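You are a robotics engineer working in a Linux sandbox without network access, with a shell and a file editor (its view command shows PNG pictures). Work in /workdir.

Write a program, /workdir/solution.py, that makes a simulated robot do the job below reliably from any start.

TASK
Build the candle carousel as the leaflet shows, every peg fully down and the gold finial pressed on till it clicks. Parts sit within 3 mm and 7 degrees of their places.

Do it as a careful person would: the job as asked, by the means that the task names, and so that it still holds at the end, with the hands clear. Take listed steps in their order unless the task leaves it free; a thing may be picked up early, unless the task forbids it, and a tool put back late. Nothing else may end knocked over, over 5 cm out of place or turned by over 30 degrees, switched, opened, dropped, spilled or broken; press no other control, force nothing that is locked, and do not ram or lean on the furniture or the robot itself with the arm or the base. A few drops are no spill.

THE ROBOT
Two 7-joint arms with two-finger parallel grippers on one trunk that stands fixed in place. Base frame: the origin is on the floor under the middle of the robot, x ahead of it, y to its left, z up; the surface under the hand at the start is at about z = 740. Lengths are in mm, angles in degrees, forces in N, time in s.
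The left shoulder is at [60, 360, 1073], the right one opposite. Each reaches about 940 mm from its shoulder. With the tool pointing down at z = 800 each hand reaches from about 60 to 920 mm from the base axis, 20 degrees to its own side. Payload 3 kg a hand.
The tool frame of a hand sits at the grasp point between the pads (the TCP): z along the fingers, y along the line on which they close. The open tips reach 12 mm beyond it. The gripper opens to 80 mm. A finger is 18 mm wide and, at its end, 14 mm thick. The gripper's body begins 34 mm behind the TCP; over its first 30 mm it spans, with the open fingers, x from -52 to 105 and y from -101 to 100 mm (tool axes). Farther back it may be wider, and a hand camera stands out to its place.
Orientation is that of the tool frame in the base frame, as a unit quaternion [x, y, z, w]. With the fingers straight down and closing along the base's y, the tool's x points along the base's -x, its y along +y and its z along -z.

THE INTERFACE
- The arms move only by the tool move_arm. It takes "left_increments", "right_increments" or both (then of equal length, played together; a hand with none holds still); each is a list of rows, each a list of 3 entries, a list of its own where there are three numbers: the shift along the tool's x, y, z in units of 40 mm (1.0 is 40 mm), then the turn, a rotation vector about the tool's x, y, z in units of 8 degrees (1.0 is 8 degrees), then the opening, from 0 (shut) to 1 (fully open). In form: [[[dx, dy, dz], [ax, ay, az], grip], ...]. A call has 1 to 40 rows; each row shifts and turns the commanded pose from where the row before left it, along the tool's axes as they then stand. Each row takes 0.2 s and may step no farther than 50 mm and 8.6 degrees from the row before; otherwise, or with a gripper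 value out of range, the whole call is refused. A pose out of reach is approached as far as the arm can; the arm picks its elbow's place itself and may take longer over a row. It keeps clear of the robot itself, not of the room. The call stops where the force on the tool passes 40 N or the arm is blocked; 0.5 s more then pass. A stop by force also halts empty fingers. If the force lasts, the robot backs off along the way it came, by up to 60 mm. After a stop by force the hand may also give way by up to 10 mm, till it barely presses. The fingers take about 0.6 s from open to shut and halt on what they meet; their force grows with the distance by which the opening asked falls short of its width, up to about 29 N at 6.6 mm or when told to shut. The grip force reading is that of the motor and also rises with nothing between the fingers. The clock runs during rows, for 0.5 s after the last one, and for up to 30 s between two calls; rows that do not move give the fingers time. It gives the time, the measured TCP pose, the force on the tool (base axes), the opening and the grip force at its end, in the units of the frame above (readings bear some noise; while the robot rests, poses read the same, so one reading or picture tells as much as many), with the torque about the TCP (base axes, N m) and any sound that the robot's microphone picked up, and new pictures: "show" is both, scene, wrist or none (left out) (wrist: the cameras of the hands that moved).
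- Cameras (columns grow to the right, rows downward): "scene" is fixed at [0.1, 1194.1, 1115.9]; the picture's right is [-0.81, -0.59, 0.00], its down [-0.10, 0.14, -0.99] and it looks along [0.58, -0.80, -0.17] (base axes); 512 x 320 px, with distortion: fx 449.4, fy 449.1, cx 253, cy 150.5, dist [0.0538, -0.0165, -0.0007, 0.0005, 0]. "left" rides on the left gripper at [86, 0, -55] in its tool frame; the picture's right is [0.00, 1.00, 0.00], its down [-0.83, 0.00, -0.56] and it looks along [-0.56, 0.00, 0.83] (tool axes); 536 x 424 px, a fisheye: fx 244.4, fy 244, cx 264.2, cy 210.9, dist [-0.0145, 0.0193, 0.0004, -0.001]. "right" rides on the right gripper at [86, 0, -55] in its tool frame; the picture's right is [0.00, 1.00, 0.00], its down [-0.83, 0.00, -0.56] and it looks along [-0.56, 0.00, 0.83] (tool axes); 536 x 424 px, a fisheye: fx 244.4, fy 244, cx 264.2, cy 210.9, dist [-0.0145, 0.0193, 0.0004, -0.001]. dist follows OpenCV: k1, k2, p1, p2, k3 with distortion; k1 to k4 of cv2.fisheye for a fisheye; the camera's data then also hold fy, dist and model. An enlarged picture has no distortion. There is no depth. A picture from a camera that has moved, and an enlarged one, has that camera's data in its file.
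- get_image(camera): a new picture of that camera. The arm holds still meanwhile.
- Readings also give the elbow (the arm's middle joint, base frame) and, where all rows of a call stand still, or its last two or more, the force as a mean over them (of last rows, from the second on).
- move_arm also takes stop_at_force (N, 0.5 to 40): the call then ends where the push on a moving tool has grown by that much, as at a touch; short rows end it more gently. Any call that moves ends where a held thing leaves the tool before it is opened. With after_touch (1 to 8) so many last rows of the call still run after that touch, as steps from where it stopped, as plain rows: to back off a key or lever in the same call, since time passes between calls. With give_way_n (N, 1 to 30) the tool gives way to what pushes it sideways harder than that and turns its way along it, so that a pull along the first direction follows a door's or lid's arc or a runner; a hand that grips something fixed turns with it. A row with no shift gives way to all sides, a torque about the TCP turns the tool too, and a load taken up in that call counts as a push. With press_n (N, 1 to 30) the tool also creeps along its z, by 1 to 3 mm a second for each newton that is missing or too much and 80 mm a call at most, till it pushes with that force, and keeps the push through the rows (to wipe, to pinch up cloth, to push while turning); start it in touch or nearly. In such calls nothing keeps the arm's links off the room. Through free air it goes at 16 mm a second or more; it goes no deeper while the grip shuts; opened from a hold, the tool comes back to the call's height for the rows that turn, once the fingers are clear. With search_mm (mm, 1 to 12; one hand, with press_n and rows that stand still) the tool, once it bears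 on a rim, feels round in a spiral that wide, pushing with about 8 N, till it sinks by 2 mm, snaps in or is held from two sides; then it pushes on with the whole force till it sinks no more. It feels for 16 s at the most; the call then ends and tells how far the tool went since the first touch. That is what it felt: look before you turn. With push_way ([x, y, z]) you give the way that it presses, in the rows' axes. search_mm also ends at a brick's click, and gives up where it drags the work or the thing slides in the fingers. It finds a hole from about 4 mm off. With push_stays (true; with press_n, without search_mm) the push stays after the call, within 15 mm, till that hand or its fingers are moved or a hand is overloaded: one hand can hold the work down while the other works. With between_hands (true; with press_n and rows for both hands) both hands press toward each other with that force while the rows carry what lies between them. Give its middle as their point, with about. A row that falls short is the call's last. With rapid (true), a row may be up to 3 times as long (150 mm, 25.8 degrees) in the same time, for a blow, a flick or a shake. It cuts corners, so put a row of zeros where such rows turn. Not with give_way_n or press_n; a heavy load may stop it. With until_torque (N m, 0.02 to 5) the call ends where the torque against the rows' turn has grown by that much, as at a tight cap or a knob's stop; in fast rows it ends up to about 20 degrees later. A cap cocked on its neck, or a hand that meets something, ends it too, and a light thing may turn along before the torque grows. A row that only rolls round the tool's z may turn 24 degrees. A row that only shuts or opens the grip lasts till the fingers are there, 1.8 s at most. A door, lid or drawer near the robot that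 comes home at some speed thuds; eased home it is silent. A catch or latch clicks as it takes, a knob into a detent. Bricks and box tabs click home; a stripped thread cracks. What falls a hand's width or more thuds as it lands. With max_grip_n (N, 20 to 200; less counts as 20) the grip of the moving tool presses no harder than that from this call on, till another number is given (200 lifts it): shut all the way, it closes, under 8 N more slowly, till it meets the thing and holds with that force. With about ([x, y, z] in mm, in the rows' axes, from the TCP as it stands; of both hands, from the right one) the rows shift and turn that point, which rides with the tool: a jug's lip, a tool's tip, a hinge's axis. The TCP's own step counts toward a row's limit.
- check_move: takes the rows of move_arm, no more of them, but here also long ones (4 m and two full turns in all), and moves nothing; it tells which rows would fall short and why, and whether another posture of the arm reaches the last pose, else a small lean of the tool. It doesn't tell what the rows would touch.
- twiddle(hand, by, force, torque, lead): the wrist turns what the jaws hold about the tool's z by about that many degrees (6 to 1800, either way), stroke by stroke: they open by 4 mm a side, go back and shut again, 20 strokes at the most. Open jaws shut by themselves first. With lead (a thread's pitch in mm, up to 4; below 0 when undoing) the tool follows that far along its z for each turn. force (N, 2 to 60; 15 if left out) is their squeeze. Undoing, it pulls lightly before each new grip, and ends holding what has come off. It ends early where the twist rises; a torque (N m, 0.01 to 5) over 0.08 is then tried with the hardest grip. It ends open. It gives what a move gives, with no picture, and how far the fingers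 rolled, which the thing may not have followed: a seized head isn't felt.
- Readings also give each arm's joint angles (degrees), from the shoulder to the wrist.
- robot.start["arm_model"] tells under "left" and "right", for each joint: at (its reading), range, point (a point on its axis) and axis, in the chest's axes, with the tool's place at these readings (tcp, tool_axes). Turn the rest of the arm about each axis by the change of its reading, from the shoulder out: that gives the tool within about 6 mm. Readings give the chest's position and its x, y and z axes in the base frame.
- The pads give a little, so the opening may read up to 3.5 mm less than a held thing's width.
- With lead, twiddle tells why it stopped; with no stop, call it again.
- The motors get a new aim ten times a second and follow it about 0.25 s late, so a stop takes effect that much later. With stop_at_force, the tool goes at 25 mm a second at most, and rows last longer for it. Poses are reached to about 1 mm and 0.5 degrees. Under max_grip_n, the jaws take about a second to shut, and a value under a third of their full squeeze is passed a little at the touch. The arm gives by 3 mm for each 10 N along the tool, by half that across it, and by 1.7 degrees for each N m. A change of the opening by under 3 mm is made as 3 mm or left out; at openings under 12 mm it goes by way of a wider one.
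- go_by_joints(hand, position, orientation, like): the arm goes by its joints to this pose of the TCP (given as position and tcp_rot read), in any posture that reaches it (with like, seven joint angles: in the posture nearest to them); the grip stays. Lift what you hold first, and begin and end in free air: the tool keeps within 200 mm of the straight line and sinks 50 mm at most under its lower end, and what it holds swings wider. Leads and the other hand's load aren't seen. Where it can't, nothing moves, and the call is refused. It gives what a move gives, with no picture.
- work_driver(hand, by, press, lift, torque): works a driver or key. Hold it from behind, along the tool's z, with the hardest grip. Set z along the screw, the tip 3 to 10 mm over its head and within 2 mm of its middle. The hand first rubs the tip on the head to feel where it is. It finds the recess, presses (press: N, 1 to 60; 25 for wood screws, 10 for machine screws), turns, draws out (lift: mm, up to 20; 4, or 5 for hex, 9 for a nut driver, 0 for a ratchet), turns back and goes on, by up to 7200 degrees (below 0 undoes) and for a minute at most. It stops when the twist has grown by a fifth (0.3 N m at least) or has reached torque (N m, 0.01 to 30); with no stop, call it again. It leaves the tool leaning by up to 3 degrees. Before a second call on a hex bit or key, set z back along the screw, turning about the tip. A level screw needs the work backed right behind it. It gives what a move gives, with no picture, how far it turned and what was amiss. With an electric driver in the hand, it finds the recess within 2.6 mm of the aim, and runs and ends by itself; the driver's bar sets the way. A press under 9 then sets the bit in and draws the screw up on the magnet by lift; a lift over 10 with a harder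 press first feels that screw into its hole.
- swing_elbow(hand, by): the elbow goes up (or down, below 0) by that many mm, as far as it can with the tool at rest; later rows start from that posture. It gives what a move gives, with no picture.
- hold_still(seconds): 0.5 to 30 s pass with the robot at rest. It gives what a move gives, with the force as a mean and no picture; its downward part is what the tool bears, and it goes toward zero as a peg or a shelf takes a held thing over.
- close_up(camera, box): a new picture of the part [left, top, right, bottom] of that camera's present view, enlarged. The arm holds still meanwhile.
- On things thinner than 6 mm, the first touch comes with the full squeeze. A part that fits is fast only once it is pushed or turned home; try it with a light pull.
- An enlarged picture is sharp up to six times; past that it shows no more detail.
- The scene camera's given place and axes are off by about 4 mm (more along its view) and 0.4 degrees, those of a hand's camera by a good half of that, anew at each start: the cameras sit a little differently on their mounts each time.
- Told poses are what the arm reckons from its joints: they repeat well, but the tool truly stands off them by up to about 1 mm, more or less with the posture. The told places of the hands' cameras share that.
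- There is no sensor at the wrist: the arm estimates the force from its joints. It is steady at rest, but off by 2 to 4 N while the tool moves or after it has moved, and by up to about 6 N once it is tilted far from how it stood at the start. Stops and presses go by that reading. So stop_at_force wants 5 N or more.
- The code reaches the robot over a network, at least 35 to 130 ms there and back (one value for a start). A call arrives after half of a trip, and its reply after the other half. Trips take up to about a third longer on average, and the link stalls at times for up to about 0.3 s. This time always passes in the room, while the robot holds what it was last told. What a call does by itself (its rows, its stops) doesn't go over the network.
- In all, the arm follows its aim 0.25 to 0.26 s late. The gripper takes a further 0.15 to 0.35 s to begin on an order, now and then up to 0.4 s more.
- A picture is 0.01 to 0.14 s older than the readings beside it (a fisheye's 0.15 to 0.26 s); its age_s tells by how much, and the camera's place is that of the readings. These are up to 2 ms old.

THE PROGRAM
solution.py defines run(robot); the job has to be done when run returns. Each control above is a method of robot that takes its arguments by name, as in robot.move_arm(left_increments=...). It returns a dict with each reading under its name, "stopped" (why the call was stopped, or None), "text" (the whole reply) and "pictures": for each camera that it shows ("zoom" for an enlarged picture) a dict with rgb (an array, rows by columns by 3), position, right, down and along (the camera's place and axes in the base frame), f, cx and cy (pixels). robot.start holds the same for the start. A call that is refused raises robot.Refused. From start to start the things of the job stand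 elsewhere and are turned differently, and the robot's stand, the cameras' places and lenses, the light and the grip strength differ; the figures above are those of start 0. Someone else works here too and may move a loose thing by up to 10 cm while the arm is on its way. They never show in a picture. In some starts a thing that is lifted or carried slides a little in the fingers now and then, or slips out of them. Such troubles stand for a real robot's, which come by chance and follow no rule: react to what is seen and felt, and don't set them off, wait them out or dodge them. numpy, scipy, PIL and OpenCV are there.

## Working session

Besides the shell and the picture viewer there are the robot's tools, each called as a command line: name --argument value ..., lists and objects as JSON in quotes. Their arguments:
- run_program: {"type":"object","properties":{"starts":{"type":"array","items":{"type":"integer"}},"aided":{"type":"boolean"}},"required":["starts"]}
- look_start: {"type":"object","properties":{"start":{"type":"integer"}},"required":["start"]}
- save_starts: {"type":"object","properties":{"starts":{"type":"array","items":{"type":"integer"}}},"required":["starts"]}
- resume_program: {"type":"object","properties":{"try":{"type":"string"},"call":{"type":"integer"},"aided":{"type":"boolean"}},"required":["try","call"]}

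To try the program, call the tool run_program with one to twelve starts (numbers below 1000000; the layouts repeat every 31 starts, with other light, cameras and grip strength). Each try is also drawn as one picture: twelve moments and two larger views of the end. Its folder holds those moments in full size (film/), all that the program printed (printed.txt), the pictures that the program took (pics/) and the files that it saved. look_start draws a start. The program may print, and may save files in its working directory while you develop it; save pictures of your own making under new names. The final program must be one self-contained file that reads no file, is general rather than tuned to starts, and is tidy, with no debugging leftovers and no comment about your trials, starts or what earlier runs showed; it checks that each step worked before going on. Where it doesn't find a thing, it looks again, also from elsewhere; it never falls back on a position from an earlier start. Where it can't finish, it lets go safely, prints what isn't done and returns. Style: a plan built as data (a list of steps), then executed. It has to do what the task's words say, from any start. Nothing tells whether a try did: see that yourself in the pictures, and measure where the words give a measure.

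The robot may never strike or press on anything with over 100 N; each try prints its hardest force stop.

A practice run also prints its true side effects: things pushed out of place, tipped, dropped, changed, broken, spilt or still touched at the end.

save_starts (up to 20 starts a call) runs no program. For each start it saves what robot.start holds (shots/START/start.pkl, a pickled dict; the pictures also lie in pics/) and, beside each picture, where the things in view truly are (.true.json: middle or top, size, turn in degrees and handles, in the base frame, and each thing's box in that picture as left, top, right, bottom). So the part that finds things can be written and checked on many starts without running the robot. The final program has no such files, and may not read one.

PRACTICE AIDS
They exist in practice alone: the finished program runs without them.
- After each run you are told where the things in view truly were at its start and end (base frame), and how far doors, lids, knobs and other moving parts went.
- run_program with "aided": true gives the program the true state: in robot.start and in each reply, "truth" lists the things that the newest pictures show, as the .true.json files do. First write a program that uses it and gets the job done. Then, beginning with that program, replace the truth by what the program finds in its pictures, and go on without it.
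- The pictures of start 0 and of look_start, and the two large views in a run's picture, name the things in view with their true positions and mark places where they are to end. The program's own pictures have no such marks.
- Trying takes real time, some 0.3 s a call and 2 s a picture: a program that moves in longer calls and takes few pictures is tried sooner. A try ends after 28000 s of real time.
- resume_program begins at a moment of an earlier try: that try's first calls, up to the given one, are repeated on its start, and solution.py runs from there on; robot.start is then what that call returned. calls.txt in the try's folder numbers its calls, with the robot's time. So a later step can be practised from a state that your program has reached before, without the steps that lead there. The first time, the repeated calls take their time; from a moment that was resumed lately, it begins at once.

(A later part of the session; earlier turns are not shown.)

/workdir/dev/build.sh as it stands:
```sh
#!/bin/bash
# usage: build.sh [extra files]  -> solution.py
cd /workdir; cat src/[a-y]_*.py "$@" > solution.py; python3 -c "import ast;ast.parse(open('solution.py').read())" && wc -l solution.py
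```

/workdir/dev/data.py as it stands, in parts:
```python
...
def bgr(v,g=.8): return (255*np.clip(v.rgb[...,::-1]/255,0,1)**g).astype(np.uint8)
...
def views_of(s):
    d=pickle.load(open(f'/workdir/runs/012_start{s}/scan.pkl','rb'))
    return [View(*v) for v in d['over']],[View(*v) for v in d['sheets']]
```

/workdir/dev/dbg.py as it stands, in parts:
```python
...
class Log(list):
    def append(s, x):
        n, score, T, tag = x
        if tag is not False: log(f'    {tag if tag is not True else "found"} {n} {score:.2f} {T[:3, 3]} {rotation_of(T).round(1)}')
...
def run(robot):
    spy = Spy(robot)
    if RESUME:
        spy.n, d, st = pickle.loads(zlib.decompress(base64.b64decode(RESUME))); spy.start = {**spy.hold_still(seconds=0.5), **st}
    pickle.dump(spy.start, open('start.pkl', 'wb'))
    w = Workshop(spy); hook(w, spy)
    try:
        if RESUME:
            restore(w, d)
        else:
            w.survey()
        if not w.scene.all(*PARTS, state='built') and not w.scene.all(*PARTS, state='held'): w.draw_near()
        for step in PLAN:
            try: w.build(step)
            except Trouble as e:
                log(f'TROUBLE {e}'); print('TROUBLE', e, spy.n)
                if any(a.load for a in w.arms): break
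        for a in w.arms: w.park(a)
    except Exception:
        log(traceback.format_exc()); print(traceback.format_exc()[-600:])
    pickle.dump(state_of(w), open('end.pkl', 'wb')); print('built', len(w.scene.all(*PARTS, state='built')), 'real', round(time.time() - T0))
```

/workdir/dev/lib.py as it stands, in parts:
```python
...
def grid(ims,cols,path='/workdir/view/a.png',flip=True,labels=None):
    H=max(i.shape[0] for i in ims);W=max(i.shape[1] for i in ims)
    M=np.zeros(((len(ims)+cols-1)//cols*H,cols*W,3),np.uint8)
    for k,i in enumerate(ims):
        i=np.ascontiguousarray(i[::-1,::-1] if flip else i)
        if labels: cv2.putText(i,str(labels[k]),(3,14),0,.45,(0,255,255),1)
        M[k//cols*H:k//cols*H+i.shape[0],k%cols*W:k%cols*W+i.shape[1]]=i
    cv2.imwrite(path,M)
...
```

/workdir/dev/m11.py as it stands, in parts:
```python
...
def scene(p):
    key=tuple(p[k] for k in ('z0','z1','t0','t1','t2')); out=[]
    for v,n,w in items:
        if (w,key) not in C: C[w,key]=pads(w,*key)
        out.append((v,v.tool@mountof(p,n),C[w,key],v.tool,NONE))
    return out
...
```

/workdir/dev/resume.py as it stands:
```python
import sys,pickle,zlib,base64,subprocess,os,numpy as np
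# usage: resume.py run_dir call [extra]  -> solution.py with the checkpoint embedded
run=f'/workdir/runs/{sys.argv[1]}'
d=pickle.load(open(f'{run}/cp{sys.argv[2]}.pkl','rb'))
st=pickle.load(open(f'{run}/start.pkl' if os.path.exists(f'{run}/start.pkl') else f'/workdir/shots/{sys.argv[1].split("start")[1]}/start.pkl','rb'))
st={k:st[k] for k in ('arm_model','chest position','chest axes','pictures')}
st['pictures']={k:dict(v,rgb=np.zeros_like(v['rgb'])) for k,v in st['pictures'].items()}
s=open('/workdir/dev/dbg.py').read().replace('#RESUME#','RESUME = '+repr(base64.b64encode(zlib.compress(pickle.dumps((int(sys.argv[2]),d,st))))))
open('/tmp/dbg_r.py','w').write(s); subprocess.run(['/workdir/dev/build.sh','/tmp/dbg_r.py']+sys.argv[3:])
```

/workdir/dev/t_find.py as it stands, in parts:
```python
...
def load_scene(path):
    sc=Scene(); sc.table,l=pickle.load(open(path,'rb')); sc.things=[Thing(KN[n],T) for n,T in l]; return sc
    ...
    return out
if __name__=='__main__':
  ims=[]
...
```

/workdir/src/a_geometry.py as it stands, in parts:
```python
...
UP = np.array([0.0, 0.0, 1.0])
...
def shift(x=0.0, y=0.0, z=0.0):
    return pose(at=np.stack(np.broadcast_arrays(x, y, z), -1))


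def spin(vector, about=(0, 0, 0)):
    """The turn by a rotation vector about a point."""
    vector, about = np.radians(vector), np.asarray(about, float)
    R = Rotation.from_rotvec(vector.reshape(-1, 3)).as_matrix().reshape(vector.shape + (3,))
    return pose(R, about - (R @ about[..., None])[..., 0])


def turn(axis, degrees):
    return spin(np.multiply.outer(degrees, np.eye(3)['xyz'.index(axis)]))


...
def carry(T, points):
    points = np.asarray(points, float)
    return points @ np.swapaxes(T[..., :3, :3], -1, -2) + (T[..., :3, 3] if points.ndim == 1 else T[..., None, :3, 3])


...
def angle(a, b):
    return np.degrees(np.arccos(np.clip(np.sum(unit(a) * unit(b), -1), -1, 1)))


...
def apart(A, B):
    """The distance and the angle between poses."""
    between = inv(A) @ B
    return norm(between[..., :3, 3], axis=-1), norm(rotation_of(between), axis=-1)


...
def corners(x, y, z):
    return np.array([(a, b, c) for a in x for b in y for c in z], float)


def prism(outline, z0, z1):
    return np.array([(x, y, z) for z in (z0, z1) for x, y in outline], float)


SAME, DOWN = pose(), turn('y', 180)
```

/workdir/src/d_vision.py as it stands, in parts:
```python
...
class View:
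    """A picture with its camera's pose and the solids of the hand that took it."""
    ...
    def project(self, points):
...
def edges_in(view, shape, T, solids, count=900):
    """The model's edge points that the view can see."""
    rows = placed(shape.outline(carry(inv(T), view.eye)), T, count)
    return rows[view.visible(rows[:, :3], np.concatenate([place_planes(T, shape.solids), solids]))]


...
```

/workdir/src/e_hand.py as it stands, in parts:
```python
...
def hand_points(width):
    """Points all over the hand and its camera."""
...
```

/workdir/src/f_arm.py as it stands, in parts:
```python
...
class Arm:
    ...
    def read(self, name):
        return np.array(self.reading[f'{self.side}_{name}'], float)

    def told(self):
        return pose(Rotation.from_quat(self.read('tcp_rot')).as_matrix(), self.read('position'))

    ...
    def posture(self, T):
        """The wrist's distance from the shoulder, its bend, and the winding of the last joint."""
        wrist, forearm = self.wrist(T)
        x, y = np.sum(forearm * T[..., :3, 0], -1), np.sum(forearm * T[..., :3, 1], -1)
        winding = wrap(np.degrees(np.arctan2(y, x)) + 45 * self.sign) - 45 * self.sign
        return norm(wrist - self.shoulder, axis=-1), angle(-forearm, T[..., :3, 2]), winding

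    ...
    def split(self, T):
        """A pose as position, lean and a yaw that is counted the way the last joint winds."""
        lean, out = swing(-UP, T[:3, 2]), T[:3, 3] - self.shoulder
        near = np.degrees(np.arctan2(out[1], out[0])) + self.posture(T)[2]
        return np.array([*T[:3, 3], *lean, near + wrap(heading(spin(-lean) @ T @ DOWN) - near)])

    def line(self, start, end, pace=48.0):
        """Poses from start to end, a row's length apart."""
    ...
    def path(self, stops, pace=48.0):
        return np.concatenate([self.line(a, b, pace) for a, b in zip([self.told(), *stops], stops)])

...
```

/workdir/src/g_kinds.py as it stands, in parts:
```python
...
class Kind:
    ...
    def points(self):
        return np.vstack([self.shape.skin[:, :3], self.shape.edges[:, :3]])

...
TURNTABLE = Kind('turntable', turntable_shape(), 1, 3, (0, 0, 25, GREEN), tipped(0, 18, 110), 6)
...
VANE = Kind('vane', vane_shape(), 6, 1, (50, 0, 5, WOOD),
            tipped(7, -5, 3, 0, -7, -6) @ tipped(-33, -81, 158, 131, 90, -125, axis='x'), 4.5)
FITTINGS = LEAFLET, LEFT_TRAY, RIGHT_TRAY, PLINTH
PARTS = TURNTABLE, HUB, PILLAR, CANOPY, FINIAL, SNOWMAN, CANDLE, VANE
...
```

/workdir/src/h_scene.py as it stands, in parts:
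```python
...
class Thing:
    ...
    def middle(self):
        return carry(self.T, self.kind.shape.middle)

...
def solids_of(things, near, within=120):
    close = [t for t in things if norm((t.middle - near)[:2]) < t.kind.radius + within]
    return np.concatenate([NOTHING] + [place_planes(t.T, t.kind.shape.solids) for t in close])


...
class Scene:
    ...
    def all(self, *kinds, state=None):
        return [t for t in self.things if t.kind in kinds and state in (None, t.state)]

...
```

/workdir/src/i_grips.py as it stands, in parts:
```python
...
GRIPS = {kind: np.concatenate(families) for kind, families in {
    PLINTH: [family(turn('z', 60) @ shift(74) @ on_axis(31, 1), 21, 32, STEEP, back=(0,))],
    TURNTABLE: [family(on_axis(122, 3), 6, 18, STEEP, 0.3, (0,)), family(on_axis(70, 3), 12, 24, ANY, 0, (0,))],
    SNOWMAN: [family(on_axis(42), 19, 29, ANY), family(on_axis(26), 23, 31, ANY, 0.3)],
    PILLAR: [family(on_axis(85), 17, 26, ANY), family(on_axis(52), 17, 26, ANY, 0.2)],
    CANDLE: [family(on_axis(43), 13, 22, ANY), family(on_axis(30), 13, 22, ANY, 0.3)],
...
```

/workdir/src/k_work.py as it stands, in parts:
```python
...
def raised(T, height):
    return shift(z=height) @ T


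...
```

```bash
cd /workdir && grep '^1' runs/015_start10/log.txt | cut -c1-150; grep '^2' runs/015_start10/log.txt | sed -n '14,30p' | cut -c1-170
```

```text
1 CP 255 fetch ['candle'] real 1
1     review candle 0.80 [ 634.11 -363.81  746.38] [-0.3  0.3  3.3]
1     grip candle 0.61 [-0.   -0.4   0.25] [-0.6 -0.  -0.1]
1 CP 267 set_in ['candle'] real 21
1     grip candle 0.56 [-0.01  0.08  0.1 ] [ 0.1  0.  -0. ]
1     base plinth 0.49 [-1.05  0.57  0.67] [-0.   0.2 -0.1]
1     down candle 0.00 [-0.8  -0.25 16.78] [0. 0. 0.]
1     searched candle 0.00 [ 0.   -0.35 15.58] [0. 0. 0.]
1     check candle 0.50 [0.  0.  0.5] [0. 0. 0.]
1 CP 281 fetch ['canopy'] real 62
1 TROUBLE the right hand did not get to its place
1 CP 283 fetch ['hub'] real 64
1     review hub 0.92 [ 767.49 -390.    747.15] [-0.3 -0.1 -3.9]
1     grip hub 0.86 [ 0.17 -0.01  0.6 ] [ 0.5 -0.3  0.1]
1 CP 294 set_in ['hub'] real 85
1     grip hub 0.70 [ 0.05 -0.07  0.03] [-0.1 -0.  -0. ]
1     base turntable 0.56 [-1.37 -0.45  1.75] [-0.2  0.5  8.1]
1     down hub 0.00 [-0.5   0.24 -3.68] [0. 0. 0.]
1     check hub 0.23 [ 0.  0. -3.] [0. 0. 0.]
1 CP 307 fetch ['finial'] real 113
1     review finial 0.79 [ 669.79 -305.19  756.11] [  86.6   53.3 -103.2]
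1     grip finial 0.52 [-0.17 -0.17  0.01] [-0.2  0.  -0.2]
1 CP 318 set_in ['finial'] real 129
1     grip finial 0.34 [-0.02  0.    0.07] [ 0.1  0.1 -0.2]
1     base hub 0.65 [ 0.11  0.75 -3.35] [ 0.1 -0.   0.5]
1     down finial 0.00 [ 0.38  0.41 -1.54] [0. 0. 0.]
1     check finial 0.36 [ 0.  0. -3.] [0. 0. 0.]
1 CP 329 fetch ['vane'] real 152
1     review vane 0.73 [ 697.92 -182.48  762.53] [  2.1   2.4 -81.5]
1     grip vane 0.31 [-0.01  0.15  0.08] [0.9 0.1 0.3]
1 CP 340 set_in ['vane'] real 177
1     grip vane 0.49 [ 0.22 -0.28 -0.21] [-1.  -0.7  0.1]
1     base hub 0.55 [-0.67 -0.   -2.75] [-0.   0.3 -0.1]
1     down vane 0.00 [-0.56  1.01 -2.43] [0. 0. 0.]
1     check vane 0.22 [ 0.   0.  -2.5] [0. 0. 0.]
1 CP 353 fetch ['vane'] real 207
1     review vane 0.75 [ 549.63 -204.51  763.82] [  2.7   3.1 -81.5]
1     grip vane 0.37 [ 0.07 -0.14 -0.1 ] [ 0.2 -0.3  0.5]
1 CP 364 set_in ['vane'] real 229
1     grip vane 0.43 [ 0.52  0.11 -0.64] [-0.  -1.9 -0.2]
1     base hub 0.51 [-0.28 -1.06 -0.55] [-0.   0.2 -1.1]
1     down vane 0.00 [-0.09 -0.4  -2.12] [0. 0. 0.]
1     check vane 0.52 [0. 0. 0.] [0. 0. 0.]
1 CP 377 fetch ['vane'] real 252
1     review vane 0.70 [ 747.38 -173.99  764.86] [  2.3   5.  -81.7]
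1     grip vane 0.67 [ 0.53 -0.59 -0.74] [-3.  -1.9 -0.1]
1 CP 388 set_in ['vane'] real 273
1     grip vane 0.61 [ 0.15  0.12 -0.13] [ 0.1 -0.2 -0.1]
1     base hub 0.57 [-0.72  0.97 -0.96] [-0.3 -0.2 -1. ]
1     down vane 0.00 [ 0.81  0.82 11.77] [0. 0. 0.]
1     searched vane 0.00 [0.11 2.02 7.07] [0. 0. 0.]
1     check vane 0.05 [0. 0. 5.] [0. 0. 0.]
1 CP 402 fetch ['vane'] real 345
1     review vane 0.74 [ 500.26 -211.6   766.55] [  4.5   5.  -81.3]
1     grip vane 0.47 [ 0.48  0.08 -0.7 ] [-0.1 -1.9 -0.1]
1 CP 413 set_in ['vane'] real 367
1     grip vane 0.59 [ 0.29 -0.1  -0.35] [-0.3 -1.1  0. ]
1     base hub 0.68 [ 1.2  -0.74  0.49] [-0.1 -0.2  3.5]
1     down vane 0.00 [ 0.04 -0.2  -0.87] [0. 0. 0.]
1     check vane 0.47 [ 0.   0.  -2.5] [0. 0. 0.]
1 CP 425 fetch ['vane'] real 401
1 TROUBLE no way to take a vane
2   #268 t437.7 r n16 [686.6  51.6 839.1] F[-1.7 -1.  -0.6] w12.2   
2   #269 picture
2   #270 t438.8 r n4 [682.7  74.5 838.9] F[-0.1 -1.5 -0.8] w12.2   
2   #271 picture
2   #272 t440.6 r n3 [682.3  73.  820.3] F[-0.7 -2.1  3. ] w12.2   
2   #273 t441.6 r n2 [681.6  73.8 820.3] F[-1.5 -2.3  5.2] w12.2   
2   #274 t442.7 r n2 [682.   73.8 820.3] F[-0.3 -2.3  6.6] w12.2   
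2   #275 t443.8 r n2 [681.1  73.6 820.1] F[ 0.6 -1.1  8.1] w12.2   
2   #276 t444.8 r n2 [682.7  73.7 820. ] F[-1.2 -1.4  9.4] w12.2   
2   #277 t446.0 r n1 [681.5  73.8 819.7] F[-0.4 -1.   0.6] w12.2 {'stop_at_force': 8} stopped in row 1 (right hand): the force on the tool changed by as much as was asked
2   #278 t448.6 r n2 [682.3  73.7 818.5] F[-1.8  0.   8.1] w12.2 {'press_n': 10, 'search_mm': 3}  
2   #279 t450.2 r n1 [682.1  73.7 818.5] F[-0.6 -0.7 -0.4] w22.1   
2   #280 t451.3 r n2 [683.5  73.5 843.3] F[-0.7 -2.2 -1.5] w22.1   
2   #281 picture
2   #282 t453.0 l n1 [ 380.6  479.3 1079.9] F[-0.2 -1.3  0.4] w45.2   
2   #283 t454.2 r n23 [681.9  73.1 913.4] F[-0.5 -2.  -0.3] w22.1   
2   #284 t456.1 r n1 [682.3  72.5 914.2] F[-1.6 -2.7 -0.3] w77.2   
```

View /workdir/runs/015_start10/film.png

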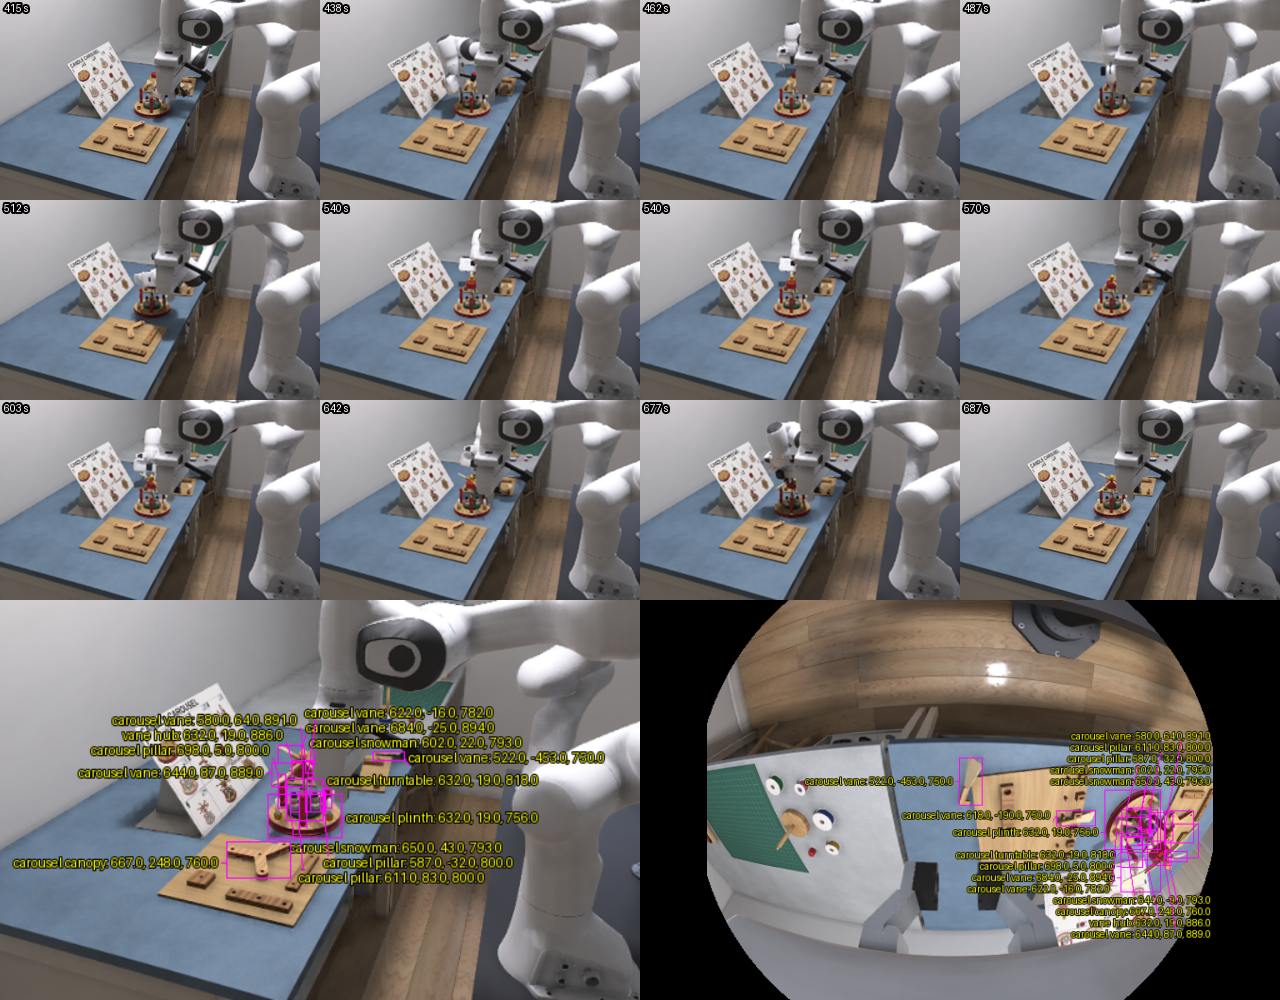

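```bash
cd /workdir && cat > dev/show.py <<'E'
# usage: show.py run_dir cols scale plain|model n1 n2 ...   -> view/a.png
exec(open('/workdir/dev/data.py').read())
KN={k.name:k for k in FITTINGS+PARTS}
def load_view(run,n):
    pic,T,hand,tool,side,st=pickle.load(open(f'/workdir/runs/{run}/v{n}.pkl','rb'))
    v=View(pic,T,hand,tool); v.side=side; v.st=st
    v.things=[Thing(KN[n],T,s) for n,T,s,b in st['things']]
    for m,o,l,g in st['arms']:
        if l is not None and tool is not None and (m is st['arms'][side=='right'][0]): v.things[l].T=tool@inv(g)
    return v
def draw3(v,things,scale=1.):
    im=cv2.resize(bgr(v),None,fx=scale,fy=scale,interpolation=cv2.INTER_AREA if scale<1 else cv2.INTER_CUBIC)
    for t in things:
        rows=edges_in(v,t.kind.shape,t.T,solids_of([o for o in things if o is not t],t.middle))
        for q in ((v.project(rows[:,:3])+.5)*scale-.5).round().astype(int): im[q[1],q[0]]=(0,255,0) if t.kind is not TURNTABLE else (255,0,255)
    return im
if __name__=='__main__':
    run,cols,scale,mode=sys.argv[1:5]; ims=[]
    for n in sys.argv[5:]:
        v=load_view(run,n); ims.append(draw3(v,v.things if mode=='model' else [],float(scale)))
    grid(ims,int(cols),labels=sys.argv[5:])
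E
ls runs/015_start10/v*.pkl | sed 's/.*\/v//;s/.pkl//' | sort -n | tr '\n' ' '; python3 dev/show.py 015_start10 3 0.8 plain 343 345 353 391 393 402 416 418 425; python3 -c "
import cv2;print(cv2.imread('view/a.png').shape)"
```

```text
258 260 267 269 271 281 286 288 294 296 298 307 310 312 318 320 322 329 332 334 340 342 344 353 356 358 364 366 368 377 380 382 388 390 392 402 405 407 413 415 417 425 (1500, 2000, 3)Traceback (most recent call last):
  File "/workdir/dev/show.py", line 20, in <module>
    v=load_view(run,n); ims.append(draw3(v,v.things if mode=='model' else [],float(scale)))
  File "/workdir/dev/show.py", line 5, in load_view
    pic,T,hand,tool,side,st=pickle.load(open(f'/workdir/runs/{run}/v{n}.pkl','rb'))
                                        ~~~~^^^^^^^^^^^^^^^^^^^^^^^^^^^^^^^^^^^^^^
FileNotFoundError: [Errno 2] No such file or directory: '/workdir/runs/015_start10/v343.pkl'
```

```bash
cd /workdir && python3 dev/show.py 015_start10 3 0.7 plain 342 344 353 390 392 402 415 417 425; python3 -c "
import cv2;print(cv2.imread('view/a.png').shape)"
```

```text
(1125, 1125, 3)
```

View /workdir/view/a.png

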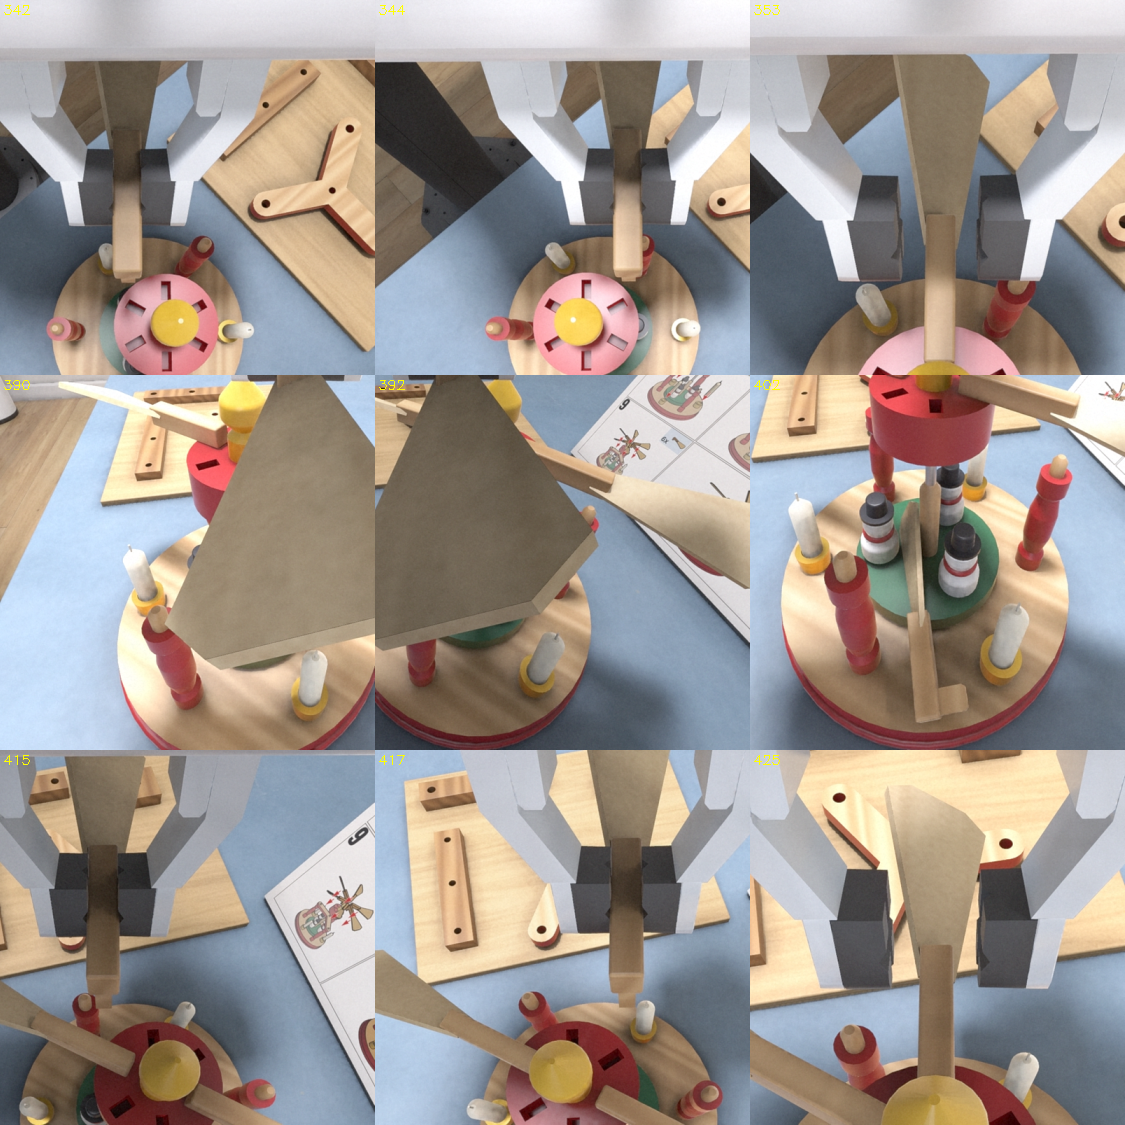

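```bash
cd /workdir && grep -n "click\|sound\|heard" runs/015_start10/log.txt | cut -c1-300 | head; grep '^2' runs/015_start10/log.txt | grep -E "#(32[2-9]|30[0-7]|34[5-9]|35[0-2]) " | cut -c1-200
cat > dev/x1.py <<'E'
def experiment(w, spy):
    arm = w.arms[1]; r = spy.r
    print(arm.read('joint angles'), arm.told().round(2), arm.posture(arm.told()))
    here = arm.told()
    for dz in (40, 70, 100, 150, 240):
        T = raised(here, dz); out = r.check_move(**arm.rows(here, arm.path([T])))
        print(dz, np.round(arm.posture(T)), out['text'][:400])
    print({k: v for k, v in out.items() if k not in ('text',)})
    print(spy.start['arm_model']['right']['range'])
E
python3 - <<'E'
p='/workdir/dev/dbg.py'; s=open(p).read()
s=s.replace("""        if not w.scene.all(*PARTS, state='built') and""","""        if 'experiment' in globals(): return experiment(w, spy)
        if not w.scene.all(*PARTS, state='built') and""")
open(p,'w').write(s)
E
python3 dev/resume.py 015_start10 281 dev/x1.py; head -3 runs/015_start10/calls.txt; tail -2 runs/015_start10/calls.txt
```

```text
100:2   #326 t514.7 r n1 [631.8  22.9 915.9] F[-4.2 -0.9 22.5] w19.6 {'stop_at_force': 30}  heard=snap
101:3      t: 514.7 | left_position: [379.9, 479.3, 1080.1] | left_tcp_rot: [0.001, 1.0, 0.001, 0.001] | left_ft_force: [1.8, -0.6, -0.4] | left_torque: [0.08, 0.15, 0.19] | left_width: 45.2 | left_grip_force: 0.1 | left_joint angles: [26.9, -50.7, -40.5, 150.9, -31.6, 74.4, 7.6] | left_elbow: [-98.
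2   #300 t480.9 r n2 [632.3  19.1 906.1] F[-1.7 -2.5  0.2] w54.7   
2   #301 t481.9 r n2 [632.5  18.9 907. ] F[-1.6 -1.6  0.1] w54.7   
2   #302 t483.0 r n2 [632.6  18.9 906.6] F[-2.1 -1.8 -1.3] w54.7   
2   #303 t484.1 r n2 [631.9  18.5 906.5] F[-1.8 -2.4 -0.7] w54.7   
2   #304 t485.4 r n1 [631.8  19.1 887.7] F[-2.5 -2.3 -1.1] w54.7 {'stop_at_force': 8}  
2   #305 t486.6 r n1 [632.7  19.2 887.7] F[-1.3 -2.2 -0.2] w64.8   
2   #306 t487.6 r n2 [632.8  18.1 917.3] F[-0.6 -0.8 -1.3] w64.8   
2   #307 picture
2   #322 picture
2   #323 t511.4 r n3 [630.2  22.4 932.5] F[-1.6 -1.2  1.4] w19.4   
2   #324 t512.4 r n2 [630.4  21.6 933.5] F[-1.1 -0.6  1.2] w19.4   
2   #325 t513.6 r n1 [630.9  22.  919.5] F[-2.4  0.6  4.4] w19.4 {'stop_at_force': 8}  
2   #326 t514.7 r n1 [631.8  22.9 915.9] F[-4.2 -0.9 22.5] w19.6 {'stop_at_force': 30}  heard=snap
2   #327 t516.9 r n1 [632.   22.7 916.1] F[-2.9  0.   0.7] w29.5   
2   #328 t518.0 r n2 [630.2  22.1 935.6] F[-1.8  0.9  1.7] w29.5   
2   #329 picture
2   #345 t552.1 r n4 [601.9  46.7 921.6] F[-2.6 -0.7  0.9] w8.5   
2   #346 t553.1 r n2 [601.8  47.6 920.6] F[-2.3  0.1  1.1] w8.5   
2   #347 t554.1 r n2 [602.   47.2 920.5] F[-1.1 -0.1  0.5] w8.5   
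2   #348 t555.1 r n2 [602.   47.3 920.6] F[-1.   0.   0.6] w8.5   
2   #349 t556.1 r n2 [600.9  46.9 920.5] F[-1.   0.1  0.5] w8.5   
2   #350 t557.5 r n1 [601.2  48.2 903.2] F[-1.7 -0.3  1. ] w8.5 {'stop_at_force': 8}  
2   #351 t558.5 r n1 [601.5  47.1 902.1] F[-1.5  0.  -1.5] w18.4   
2   #352 t559.5 r n2 [601.6  47.2 932. ] F[-1.1 -1.1 -0.3] w18.4   
1513 solution.py
1 2.1 s move_arm
2 3.4 s move_arm
3 3.5 s close_up
425 680.7 s close_up
426 686.7 s move_arm
```

resume_program --try "015_start10" --call 281

```text
start 10: the program ran to its end; ended at 453 s after 6 calls; force stops 0; side effects: none; picture: runs/016_start10/film.png
truly, at the start (base frame, mm): carousel plinth middle [632.0, 19.0, 756.0], turned 138.0 degrees; carousel turntable middle [757.0, 457.0, 807.0], turned -178.0 degrees; carousel snowman middle [773.0, 275.0, 778.0], turned 24.0 degrees; carousel snowman middle [562.0, 269.0, 778.0], turned 109.0 degrees; carousel snowman middle [791.0, 227.0, 778.0], turned 93.0 degrees; carousel pillar middle [530.0, 390.0, 801.0], turned -90.0 degrees; carousel pillar middle [585.0, 390.0, 801.0], turned -90.0 degrees; carousel pillar middle [640.0, 390.0, 801.0], turned -90.0 degrees; carousel canopy middle [667.0, 248.0, 760.0], turned -90.0 degrees; vane hub middle [767.0, -391.0, 764.0], turned 116.0 degrees; carousel vane middle [507.0, -261.0, 763.0], turned -81.0 degrees; carousel vane middle [556.0, -254.0, 763.0], turned -81.0 degrees; carousel vane middle [522.0, -453.0, 750.0], turned 166.0 degrees; carousel vane middle [618.0, -190.0, 750.0], turned 90.0 degrees; carousel vane middle [705.0, -232.0, 763.0], turned -81.0 degrees; carousel vane middle [754.0, -224.0, 763.0], turned -81.0 degrees
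truly, at the end (base frame, mm): carousel plinth middle [632.0, 19.0, 756.0], turned 138.0 degrees; carousel turntable middle [632.0, 19.0, 818.0], turned -97.0 degrees; carousel snowman middle [650.0, 43.0, 793.0], turned -26.0 degrees; carousel snowman middle [644.0, -9.0, 793.0], turned -148.0 degrees; carousel snowman middle [602.0, 22.0, 793.0], turned 64.0 degrees; carousel pillar middle [586.0, -32.0, 800.0], turned 161.0 degrees; carousel pillar middle [611.0, 83.0, 800.0], turned -65.0 degrees; carousel pillar middle [698.0, 5.0, 800.0], turned -113.0 degrees; carousel canopy middle [667.0, 248.0, 760.0], turned -90.0 degrees; vane hub middle [767.0, -391.0, 764.0], turned 116.0 degrees; carousel vane middle [507.0, -261.0, 762.0], turned -81.0 degrees; carousel vane middle [557.0, -254.0, 762.0], turned -81.0 degrees; carousel vane middle [522.0, -453.0, 750.0], turned 166.0 degrees; carousel vane middle [618.0, -190.0, 750.0], turned 90.0 degrees; carousel vane middle [705.0, -231.0, 762.0], turned -81.0 degrees; carousel vane middle [754.0, -224.0, 762.0], turned -81.0 degrees
[ 24.6  79.2  34.1  25.5 -26.4  91.7  33. ] [[ -0.97  -0.09  -0.25 683.3 ]
 [ -0.09   1.    -0.03  73.6 ]
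 [  0.25  -0.    -0.97 843.8 ]
 [  0.     0.     0.     1.  ]] (np.float64(718.701826514571), np.float64(88.33176893750205), np.float64(-26.995467532905025))
40 [719.  93. -27.] every row is in reach
70 [721.  96. -28.] every row is in reach
100 [724.  99. -28.] right hand would fall short: row 3 (row 3: the arm is stretched; short by 34.0 mm and 0.0 degrees; no clear posture reaches the last pose from here; it does with the tool turned by [22.0, -19.0, -5.0] degrees about the base axes)
150 [732. 102. -28.] right hand would fall short: row 3, 4 (row 3: the arm is stretched; short by 38.0 mm and 0.0 degrees; no clear posture reaches the last pose from here; it does with the tool turned by [22.0, -19.0, -5.0] degrees about the base axes)
240 [755. 109. -29.] right hand would fall short: row 2, 3, 4, 5 (row 2: the arm is stretched; short by 36.0 mm and 0.0 degrees; no clear posture reaches the last pose from here; it does with the tool turned by [22.0, -19.0, -5.0] degrees about the base axes)
{'stopped': None, 'right hand would fall short': 'row 2, 3, 4, 5 (row 2: the arm is stretched; short by 36.0 mm and 0.0 degrees; no clear posture reaches the last pose from here; it does with the tool turned by [22.0, -19.0, -5.0] degrees about the base axes)', 'pictures': {}}
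[[-164.0, 164.0], [-99.0, 99.0], [-164.0, 164.0], [6.0, 174.0], [-164.0, 164.0], [-33.0, 179.0], [-209.0, 119.0]]
```

```bash
cd /workdir && cat > dev/x1.py <<'E'
def experiment(w, spy):
    arm = w.arms[1]; r = spy.r; rng = np.random.default_rng(1)
    arm.go(shift(-60, -60, 100) @ arm.told())
    cmd = [arm.told()]
    def go(*stops, pace=48, **o):
        path = np.concatenate([arm.line(a, b, pace) for a, b in zip([cmd[0], *stops], stops)])
        arm.reading = r.move_arm(**arm.rows(cmd[0], path), **o); cmd[0] = path[-1]
        return '%5.1f%5.1f%5.1f|' % tuple((arm.told() - cmd[0])[:3, 3])
    for i in range(8):
        T = shift(rng.uniform(560, 640), rng.uniform(-60, 60), 990) @ spin(np.array([rng.uniform(-25, 25), rng.uniform(-35, 0), 0])) @ turn('z', rng.uniform(-60, 100)) @ DOWN
        s = go(T, T) + go(T, T, T) + go(T, T, T) + ' dn'
        s += go(raised(T, -18), stop_at_force=12) + ' up' + go(T) + ' dn' + go(raised(T, -18), stop_at_force=12)
        s += ' u6d6' + go(raised(T, -12), raised(T, -18), stop_at_force=12) + go(raised(T, -12), raised(T, -18), stop_at_force=12)
        s += ' slow' + go(T, raised(T, -18), pace=2) + ' %.2f' % apart(arm.told(), cmd[0])[1]
        print(s)
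E
python3 dev/resume.py 015_start10 281 dev/x1.py
```

```text
1519 solution.py
```

resume_program --try "015_start10" --call 281

```text
start 10: the program ran to its end; ended at 575 s after 74 calls; force stops 0; side effects: none; picture: runs/017_start10/film.png
truly, at the start (base frame, mm): carousel plinth middle [632.0, 19.0, 756.0], turned 138.0 degrees; carousel turntable middle [757.0, 457.0, 807.0], turned -178.0 degrees; carousel snowman middle [773.0, 275.0, 778.0], turned 24.0 degrees; carousel snowman middle [562.0, 269.0, 778.0], turned 109.0 degrees; carousel snowman middle [791.0, 227.0, 778.0], turned 93.0 degrees; carousel pillar middle [530.0, 390.0, 801.0], turned -90.0 degrees; carousel pillar middle [585.0, 390.0, 801.0], turned -90.0 degrees; carousel pillar middle [640.0, 390.0, 801.0], turned -90.0 degrees; carousel canopy middle [667.0, 248.0, 760.0], turned -90.0 degrees; vane hub middle [767.0, -391.0, 764.0], turned 116.0 degrees; carousel vane middle [507.0, -261.0, 763.0], turned -81.0 degrees; carousel vane middle [556.0, -254.0, 763.0], turned -81.0 degrees; carousel vane middle [522.0, -453.0, 750.0], turned 166.0 degrees; carousel vane middle [618.0, -190.0, 750.0], turned 90.0 degrees; carousel vane middle [705.0, -232.0, 763.0], turned -81.0 degrees; carousel vane middle [754.0, -224.0, 763.0], turned -81.0 degrees
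truly, at the end (base frame, mm): carousel plinth middle [632.0, 19.0, 756.0], turned 138.0 degrees; carousel turntable middle [632.0, 19.0, 818.0], turned -97.0 degrees; carousel snowman middle [650.0, 43.0, 793.0], turned -26.0 degrees; carousel snowman middle [644.0, -9.0, 793.0], turned -148.0 degrees; carousel snowman middle [602.0, 22.0, 793.0], turned 64.0 degrees; carousel pillar middle [586.0, -32.0, 800.0], turned 161.0 degrees; carousel pillar middle [611.0, 83.0, 800.0], turned -65.0 degrees; carousel pillar middle [698.0, 5.0, 800.0], turned -113.0 degrees; carousel canopy middle [667.0, 248.0, 760.0], turned -90.0 degrees; vane hub middle [767.0, -391.0, 764.0], turned 116.0 degrees; carousel vane middle [507.0, -261.0, 762.0], turned -81.0 degrees; carousel vane middle [557.0, -254.0, 762.0], turned -81.0 degrees; carousel vane middle [522.0, -453.0, 750.0], turned 166.0 degrees; carousel vane middle [618.0, -190.0, 750.0], turned 90.0 degrees; carousel vane middle [705.0, -231.0, 762.0], turned -81.0 degrees; carousel vane middle [754.0, -224.0, 762.0], turned -81.0 degrees
  0.4 -1.8  0.3|  0.2 -1.7  0.3|  0.2 -1.7  0.3| dn -0.5 -0.6  0.8| up -0.4 -1.1  0.3| dn -0.4 -0.9  0.6| u6d6 -0.4 -0.9  0.7| -0.3 -0.9  0.9| slow -0.7 -1.3  1.1| 0.32
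 -0.4 -0.5  1.3| -0.4 -0.6  1.0| -0.4 -0.6  1.0| dn -0.4 -1.4  0.5| up -0.6 -1.3  0.2| dn -0.3 -1.4  0.2| u6d6 -0.5 -1.2  0.5| -0.7 -1.1  0.4| slow -0.2 -1.0  0.3| 0.49
 -0.7 -1.3  0.9| -0.8 -1.2  0.9| -0.8 -1.1  0.9| dn -0.2 -1.2  0.1| up -0.3 -1.4  0.1| dn -0.4 -0.9  0.5| u6d6 -0.4 -0.9  0.4| -0.4 -0.9  0.7| slow -0.2 -1.1  0.6| 0.24
 -0.4 -1.5  0.5| -0.3 -1.3  0.4| -0.3 -1.3  0.4| dn -0.4 -0.9  0.2| up -0.3 -1.8  0.2| dn -0.3 -0.5  0.3| u6d6 -0.1 -1.0  0.6| -0.2 -0.8  0.5| slow -0.2 -1.0  0.6| 0.19
  0.1 -1.4  0.7| -0.0 -1.4  0.8| -0.0 -1.4  0.8| dn -0.3 -1.2  0.3| up -0.2 -1.4  0.2| dn -0.3 -1.3  0.3| u6d6 -0.2 -1.2  0.3| -0.3 -1.0  0.6| slow -0.3 -1.1  0.5| 0.15
 -0.1 -1.2  1.4| -0.1 -1.1  1.2| -0.1 -1.1  1.2| dn  0.1 -1.6  0.6| up -0.1 -1.4  0.5| dn -0.1 -1.6  0.4| u6d6 -0.3 -1.4  0.7| -0.5 -1.3  0.6| slow -0.5 -1.1  0.2| 0.26
  0.3 -0.9  1.0|  0.4 -1.0  0.9|  0.3 -1.0  0.9| dn  0.2 -1.0  1.2| up  0.3 -0.5  0.3| dn -0.4 -0.6  0.9| u6d6 -0.3 -0.8  0.7| -0.2 -0.8  1.2| slow -0.2 -0.8  0.9| 0.13
 -0.1 -0.7  1.0| -0.1 -0.8  1.0| -0.1 -0.8  1.0| dn -0.3 -0.8  0.8| up  0.2 -1.1  1.0| dn -0.3 -0.9  0.2| u6d6 -0.5 -0.8  0.7| -0.4 -0.8  1.3| slow -0.4 -0.9  0.2| 0.19
```

```bash
cd /workdir && python3 - <<'E'
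import re
cur=None
for l in open('dev/lay.txt'):
    if l.startswith('=='):
        if cur: print(cur)
        cur=l.split()[2]+':'; continue
    n=l.split()[0]
    for m in re.finditer(r'\((-?\d+),(-?\d+),(\d+) y(-?\d+) t(\d+)\)',l):
        x,y,z,yaw,t=map(int,m.groups())
        if n=='plinth' or (n=='vane' and t>6) or (n in('snowman','hub','turntable') and t>2) or (n=='vane' and x>890): cur+=f' {n[0].upper() if n!="plinth" else "p"}({x},{y}'+(f',{z} t{t})' if n!='plinth' else ')')
print(cur)
E
```

```text
0: p(740,99) V(742,-350,751 t23)
1: p(683,-17) S(583,293,753 t101) S(700,471,751 t94) V(580,-220,746 t33)
2: p(761,140) S(704,402,762 t76) T(920,492,807 t18) V(644,-249,758 t80) V(717,-33,750 t25)
3: p(764,139)
4: p(724,52) S(884,154,751 t94) S(693,282,759 t94) V(586,-156,754 t27)
5: p(641,118) V(497,-183,754 t29) V(801,-295,748 t16)
6: p(690,68) V(521,-402,750 t31) V(482,-205,749 t36) V(568,-124,753 t72)
7: p(686,-77) V(656,-500,754 t80)
8: p(662,110) T(806,558,807 t18)
9: p(599,68) V(497,-217,756 t29) V(657,-191,754 t29) V(726,-371,750 t31)
10: p(632,19) T(757,457,807 t18) V(522,-453,750 t80) V(618,-190,750 t31)
11: p(778,-1) S(730,334,759 t94) V(582,-277,754 t80) V(607,-448,749 t11)
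12: p(662,81) V(517,-346,750 t80)
13: H(800,-501,763 t14) p(730,-70) V(679,-504,750 t31) V(897,-344,750 t31)
14: H(806,-317,763 t14) p(660,92) V(492,-136,750 t24) V(687,-336,750 t32)
15: p(683,49) S(853,288,751 t94) V(473,-173,749 t12)
16: p(606,160)
17: p(669,-27) S(608,105,751 t94) V(794,-439,752 t17)
18: p(689,0) S(559,302,751 t94) T(873,443,807 t18) V(588,-228,750 t31) V(861,-442,750 t80)
19: p(781,73) S(647,411,764 t69)
20: H(782,-303,762 t14) p(649,136) S(515,641,751 t94) V(492,-116,750 t25)
21: p(782,-10) S(826,381,759 t94) V(636,-291,753 t75) V(681,-441,750 t31) V(771,-452,750 t31) V(920,-249,763 t3)
22: p(729,84) V(602,-168,750 t25) V(645,-333,752 t17)
23: H(884,-393,763 t15) p(729,-34) V(555,-255,751 t125) V(683,-445,750 t31)
24: p(744,139) V(792,-296,750 t31)
25: p(652,85)
26: H(852,-388,763 t15) p(633,26) V(704,-371,758 t80)
27: p(690,51) S(593,347,765 t59) V(532,-132,750 t31) V(588,-393,750 t28) V(606,-235,758 t80)
28: p(749,18) V(920,-199,763 t3)
29: H(867,-303,762 t12) p(725,158) S(566,496,751 t94) S(564,383,751 t94)
30: p(657,-4)
```

```bash
cd /workdir && cat > /tmp/a.py <<'E'
exec(open('/workdir/dev/show.py').read().split("if __name__")[0])
d=pickle.load(open('runs/015_start10/cp425.pkl','rb'))
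th=[Thing(KN[n],T,s) for n,T,s,b in d['things']]
for t in th:
    if t.kind is VANE and t.state=='loose':
        T=t.T; print(T.round(2), 'roll',np.degrees(np.arctan2(T[2,1],T[2,2])), 'low',t.points[:,2].min(), 'bar',carry(T,(22,0,5)),'blade',carry(T,(86,0,4.7)))
        g=GRIPS[VANE]; tools=T@g['tool']
        for w in np.unique(g['width']):
            best=[]
            for tool,gg in zip(tools[g['width']==w],g[g['width']==w]):
                P=carry(tool,hand_points(gg['opening'])); body=hand_points(gg['opening'])[:,2]<-33
                best.append((min(P[body,2].min()-744,P[~body,2].min()-740.7),P[body,2].min()-740,P[~body,2].min()-740,angle(tool[:3,2],-UP)))
            print(w,np.round(max(best),1))
for r in VANE.rests: 
    P=carry(r,VANE.points); print(np.degrees(np.arctan2(r[2,1],r[2,2])).round(), carry(r,(22,0,5))[2]-P[:,2].min(), carry(r,(86,0,4.7))[2]-P[:,2].min(), P[:,2].max()-P[:,2].min())
E
python3 /tmp/a.py
```

```text
[[   0.01   -0.88   -0.48  617.79]
 [   0.97   -0.1     0.2  -239.01]
 [  -0.23   -0.46    0.86  760.94]
 [   0.      0.      0.      1.  ]] roll -28.489939031382406 low 739.5849939814573 bar [ 615.53 -216.57  760.18] blade [ 616.03 -154.34  745.25]
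2 [-73.8 -69.8 -20.   64.9]
5 [-158.3 -154.3  -20.7  116.3]
9 [ 4.6 10.3  5.3 27.7]
10 [ 7.1 26.8  7.8 19. ]
11 [10.4 43.2 11.1 10.3]
[[  -0.97   -0.11   -0.22  569.31]
 [   0.24   -0.12   -0.96 -465.05]
 [   0.08   -0.99    0.14  745.36]
 [   0.      0.      0.      1.  ]] roll -82.06009702589284 low 738.4292854270909 bar [ 546.88 -464.7   747.74] blade [ 484.94 -449.35  752.64]
2 [ 4.2 24.9  4.9 18.5]
5 [-107.5 -103.5  -32.8   92.5]
9 [-89.5 -85.5 -23.   80.9]
10 [-1.  34.1 -0.3  9.1]
11 [-68.6 -64.6 -18.2  63.8]
-33.0 13.327599459221139 5.278235707878978 23.11278493621986
-81.0 8.354629413991745 13.8858451944403 29.848642865608277
158.0 7.338943217099658 4.267215971946648 25.376356505255387
131.0 6.829346478690878 7.02616418738803 19.83138844307529
90.0 7.707302646742866 15.506940624672305 33.309515240679225
-125.0 10.208757951684788 17.069709898200138 36.752631378091614
```

```bash
cd /workdir && cat > /tmp/a.py <<'E'
exec(open('/workdir/dev/show.py').read().split("if __name__")[0])
blade = [(x, side * y) for x, y in ((33, 5.8), (98.5, 18.5), (105, 10.1)) for side in (1, -1)]
B=carry(shift(z=4.7) @ turn('x', 30), prism(blade, -1.1, 1.1))
P=np.vstack([corners((-5,40.5),(-4.45,4.45),(0,10)),corners((-5,5),(-2.45,2.45),(-12,0)),B])
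com=(np.array([17.75,0,5])*45.5*8.9*10+np.array([0,0,-6])*10*4.9*12+np.array([77,0,4.7])*1780*2.2)/(45.5*89+588+1780*2.2); print(com)
H=ConvexHull(P)
for s,e in zip(H.simplices,H.equations):
    n=e[:3]; h=-(com@n+e[3]); foot=com+h*n
    w=np.linalg.lstsq(np.vstack([P[s].T,np.ones(3)]),np.append(foot,1),rcond=None)[0]
    if w.min()>-0.05:
        up=-n; print('roll %.0f pitch %.1f tilt %.0f centre %.1f'%(np.degrees(np.arctan2(up[1],up[2])),np.degrees(np.arcsin(-up[0])),np.degrees(np.arccos(up[2])),-(np.array([50,0,2])@n+e[3])),w.round(2),P[s].round(0).tolist())
E
python3 /tmp/a.py; cat > /tmp/b.py <<'E'
exec(open('dev/t_find.py').read().split("if __name__")[0])
ims=[]
for s,c in ((10,(618,-190)),(6,(521,-402)),(18,(588,-228)),(21,(681,-441)),(1,(580,-220)),(27,(532,-132))):
    over,V=views_of(s); sc=load_scene(f'/tmp/scene{s}.pkl')
    t=min(sc.all(VANE),key=lambda t:norm(t.middle[:2]-c)); T=t.T
    print(s,'roll %.0f pitch %.1f'%(np.degrees(np.arctan2(T[2,1],T[2,2])),np.degrees(np.arcsin(-T[2,0]))),carry(T,(50,0,2)),t.points[:,2].min())
    for v in V[3:5]:
        u=v.project(t.middle).astype(int); im=bgr(v); im=cv2.copyMakeBorder(im,120,120,120,120,0); ims.append(cv2.resize(im[u[1]:u[1]+240,u[0]:u[0]+240],None,fx=1.3,fy=1.3))
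grid(ims,4,flip=False)
E
ls /tmp/scene*.pkl | wc -l; python3 /tmp/b.py
```

```text
[43.66  0.    4.11]
roll 90 pitch -6.7 tilt 90 centre 10.8 [ 0.58  0.46 -0.03] [[-5.0, -4.0, 10.0], [98.0, -17.0, -4.0], [-5.0, -4.0, 0.0]]
roll 132 pitch -0.0 tilt 132 centre 8.6 [0.89 0.03 0.08] [[40.0, -4.0, 10.0], [-5.0, -4.0, 10.0], [98.0, -17.0, -4.0]]
roll 150 pitch 5.1 tilt 150 centre 8.3 [-0.01  0.07  0.94] [[105.0, -9.0, 1.0], [105.0, 8.0, 11.0], [40.0, -4.0, 10.0]]
roll -30 pitch 8.3 tilt 31 centre 6.7 [0.6  0.03 0.37] [[5.0, 2.0, -12.0], [105.0, -8.0, -1.0], [105.0, 9.0, 9.0]]
roll -36 pitch 7.3 tilt 36 centre 6.9 [0.6  0.04 0.36] [[5.0, 2.0, -12.0], [98.0, 17.0, 13.0], [105.0, 9.0, 9.0]]
roll -61 pitch 0.0 tilt 61 centre 9.0 [0.24 0.45 0.31] [[5.0, 2.0, -12.0], [98.0, 17.0, 13.0], [-5.0, 2.0, -12.0]]
roll 166 pitch 0.0 tilt 166 centre 8.8 [0.14 0.75 0.11] [[98.0, 15.0, 15.0], [40.0, -4.0, 10.0], [-5.0, -4.0, 10.0]]
roll 153 pitch 4.5 tilt 153 centre 8.4 [ 0.07 -0.01  0.94] [[98.0, 15.0, 15.0], [105.0, 8.0, 11.0], [40.0, -4.0, 10.0]]
roll -81 pitch -5.4 tilt 81 centre 9.9 [0.25 0.46 0.29] [[-5.0, 4.0, 0.0], [98.0, 17.0, 13.0], [-5.0, 2.0, -12.0]]
roll 180 pitch 90.0 tilt 90 centre 55.0 [0.27 0.25 0.49] [[105.0, -9.0, 1.0], [105.0, -8.0, -1.0], [105.0, 9.0, 9.0]]
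roll 0 pitch -90.0 tilt 90 centre 55.0 [0.5  0.41 0.09] [[-5.0, 4.0, 0.0], [-5.0, -4.0, 10.0], [-5.0, -4.0, 0.0]]
15
10 roll -28 pitch 14.4 [ 617.09 -189.41  752.  ] 739.2363240748982
6 roll -27 pitch 12.4 [ 521.85 -404.8   745.33] 734.3577789476423
18 roll -39 pitch 0.7 [ 586.72 -228.53  739.52] 727.590591649088
21 roll -32 pitch 12.6 [ 680.59 -443.3   747.49] 736.2721159741832
1 roll -31 pitch 7.6 [ 581.39 -220.25  744.04] 736.884548038269
27 roll -31 pitch 4.3 [ 531.54 -128.97  745.28] 735.4112015200253
```

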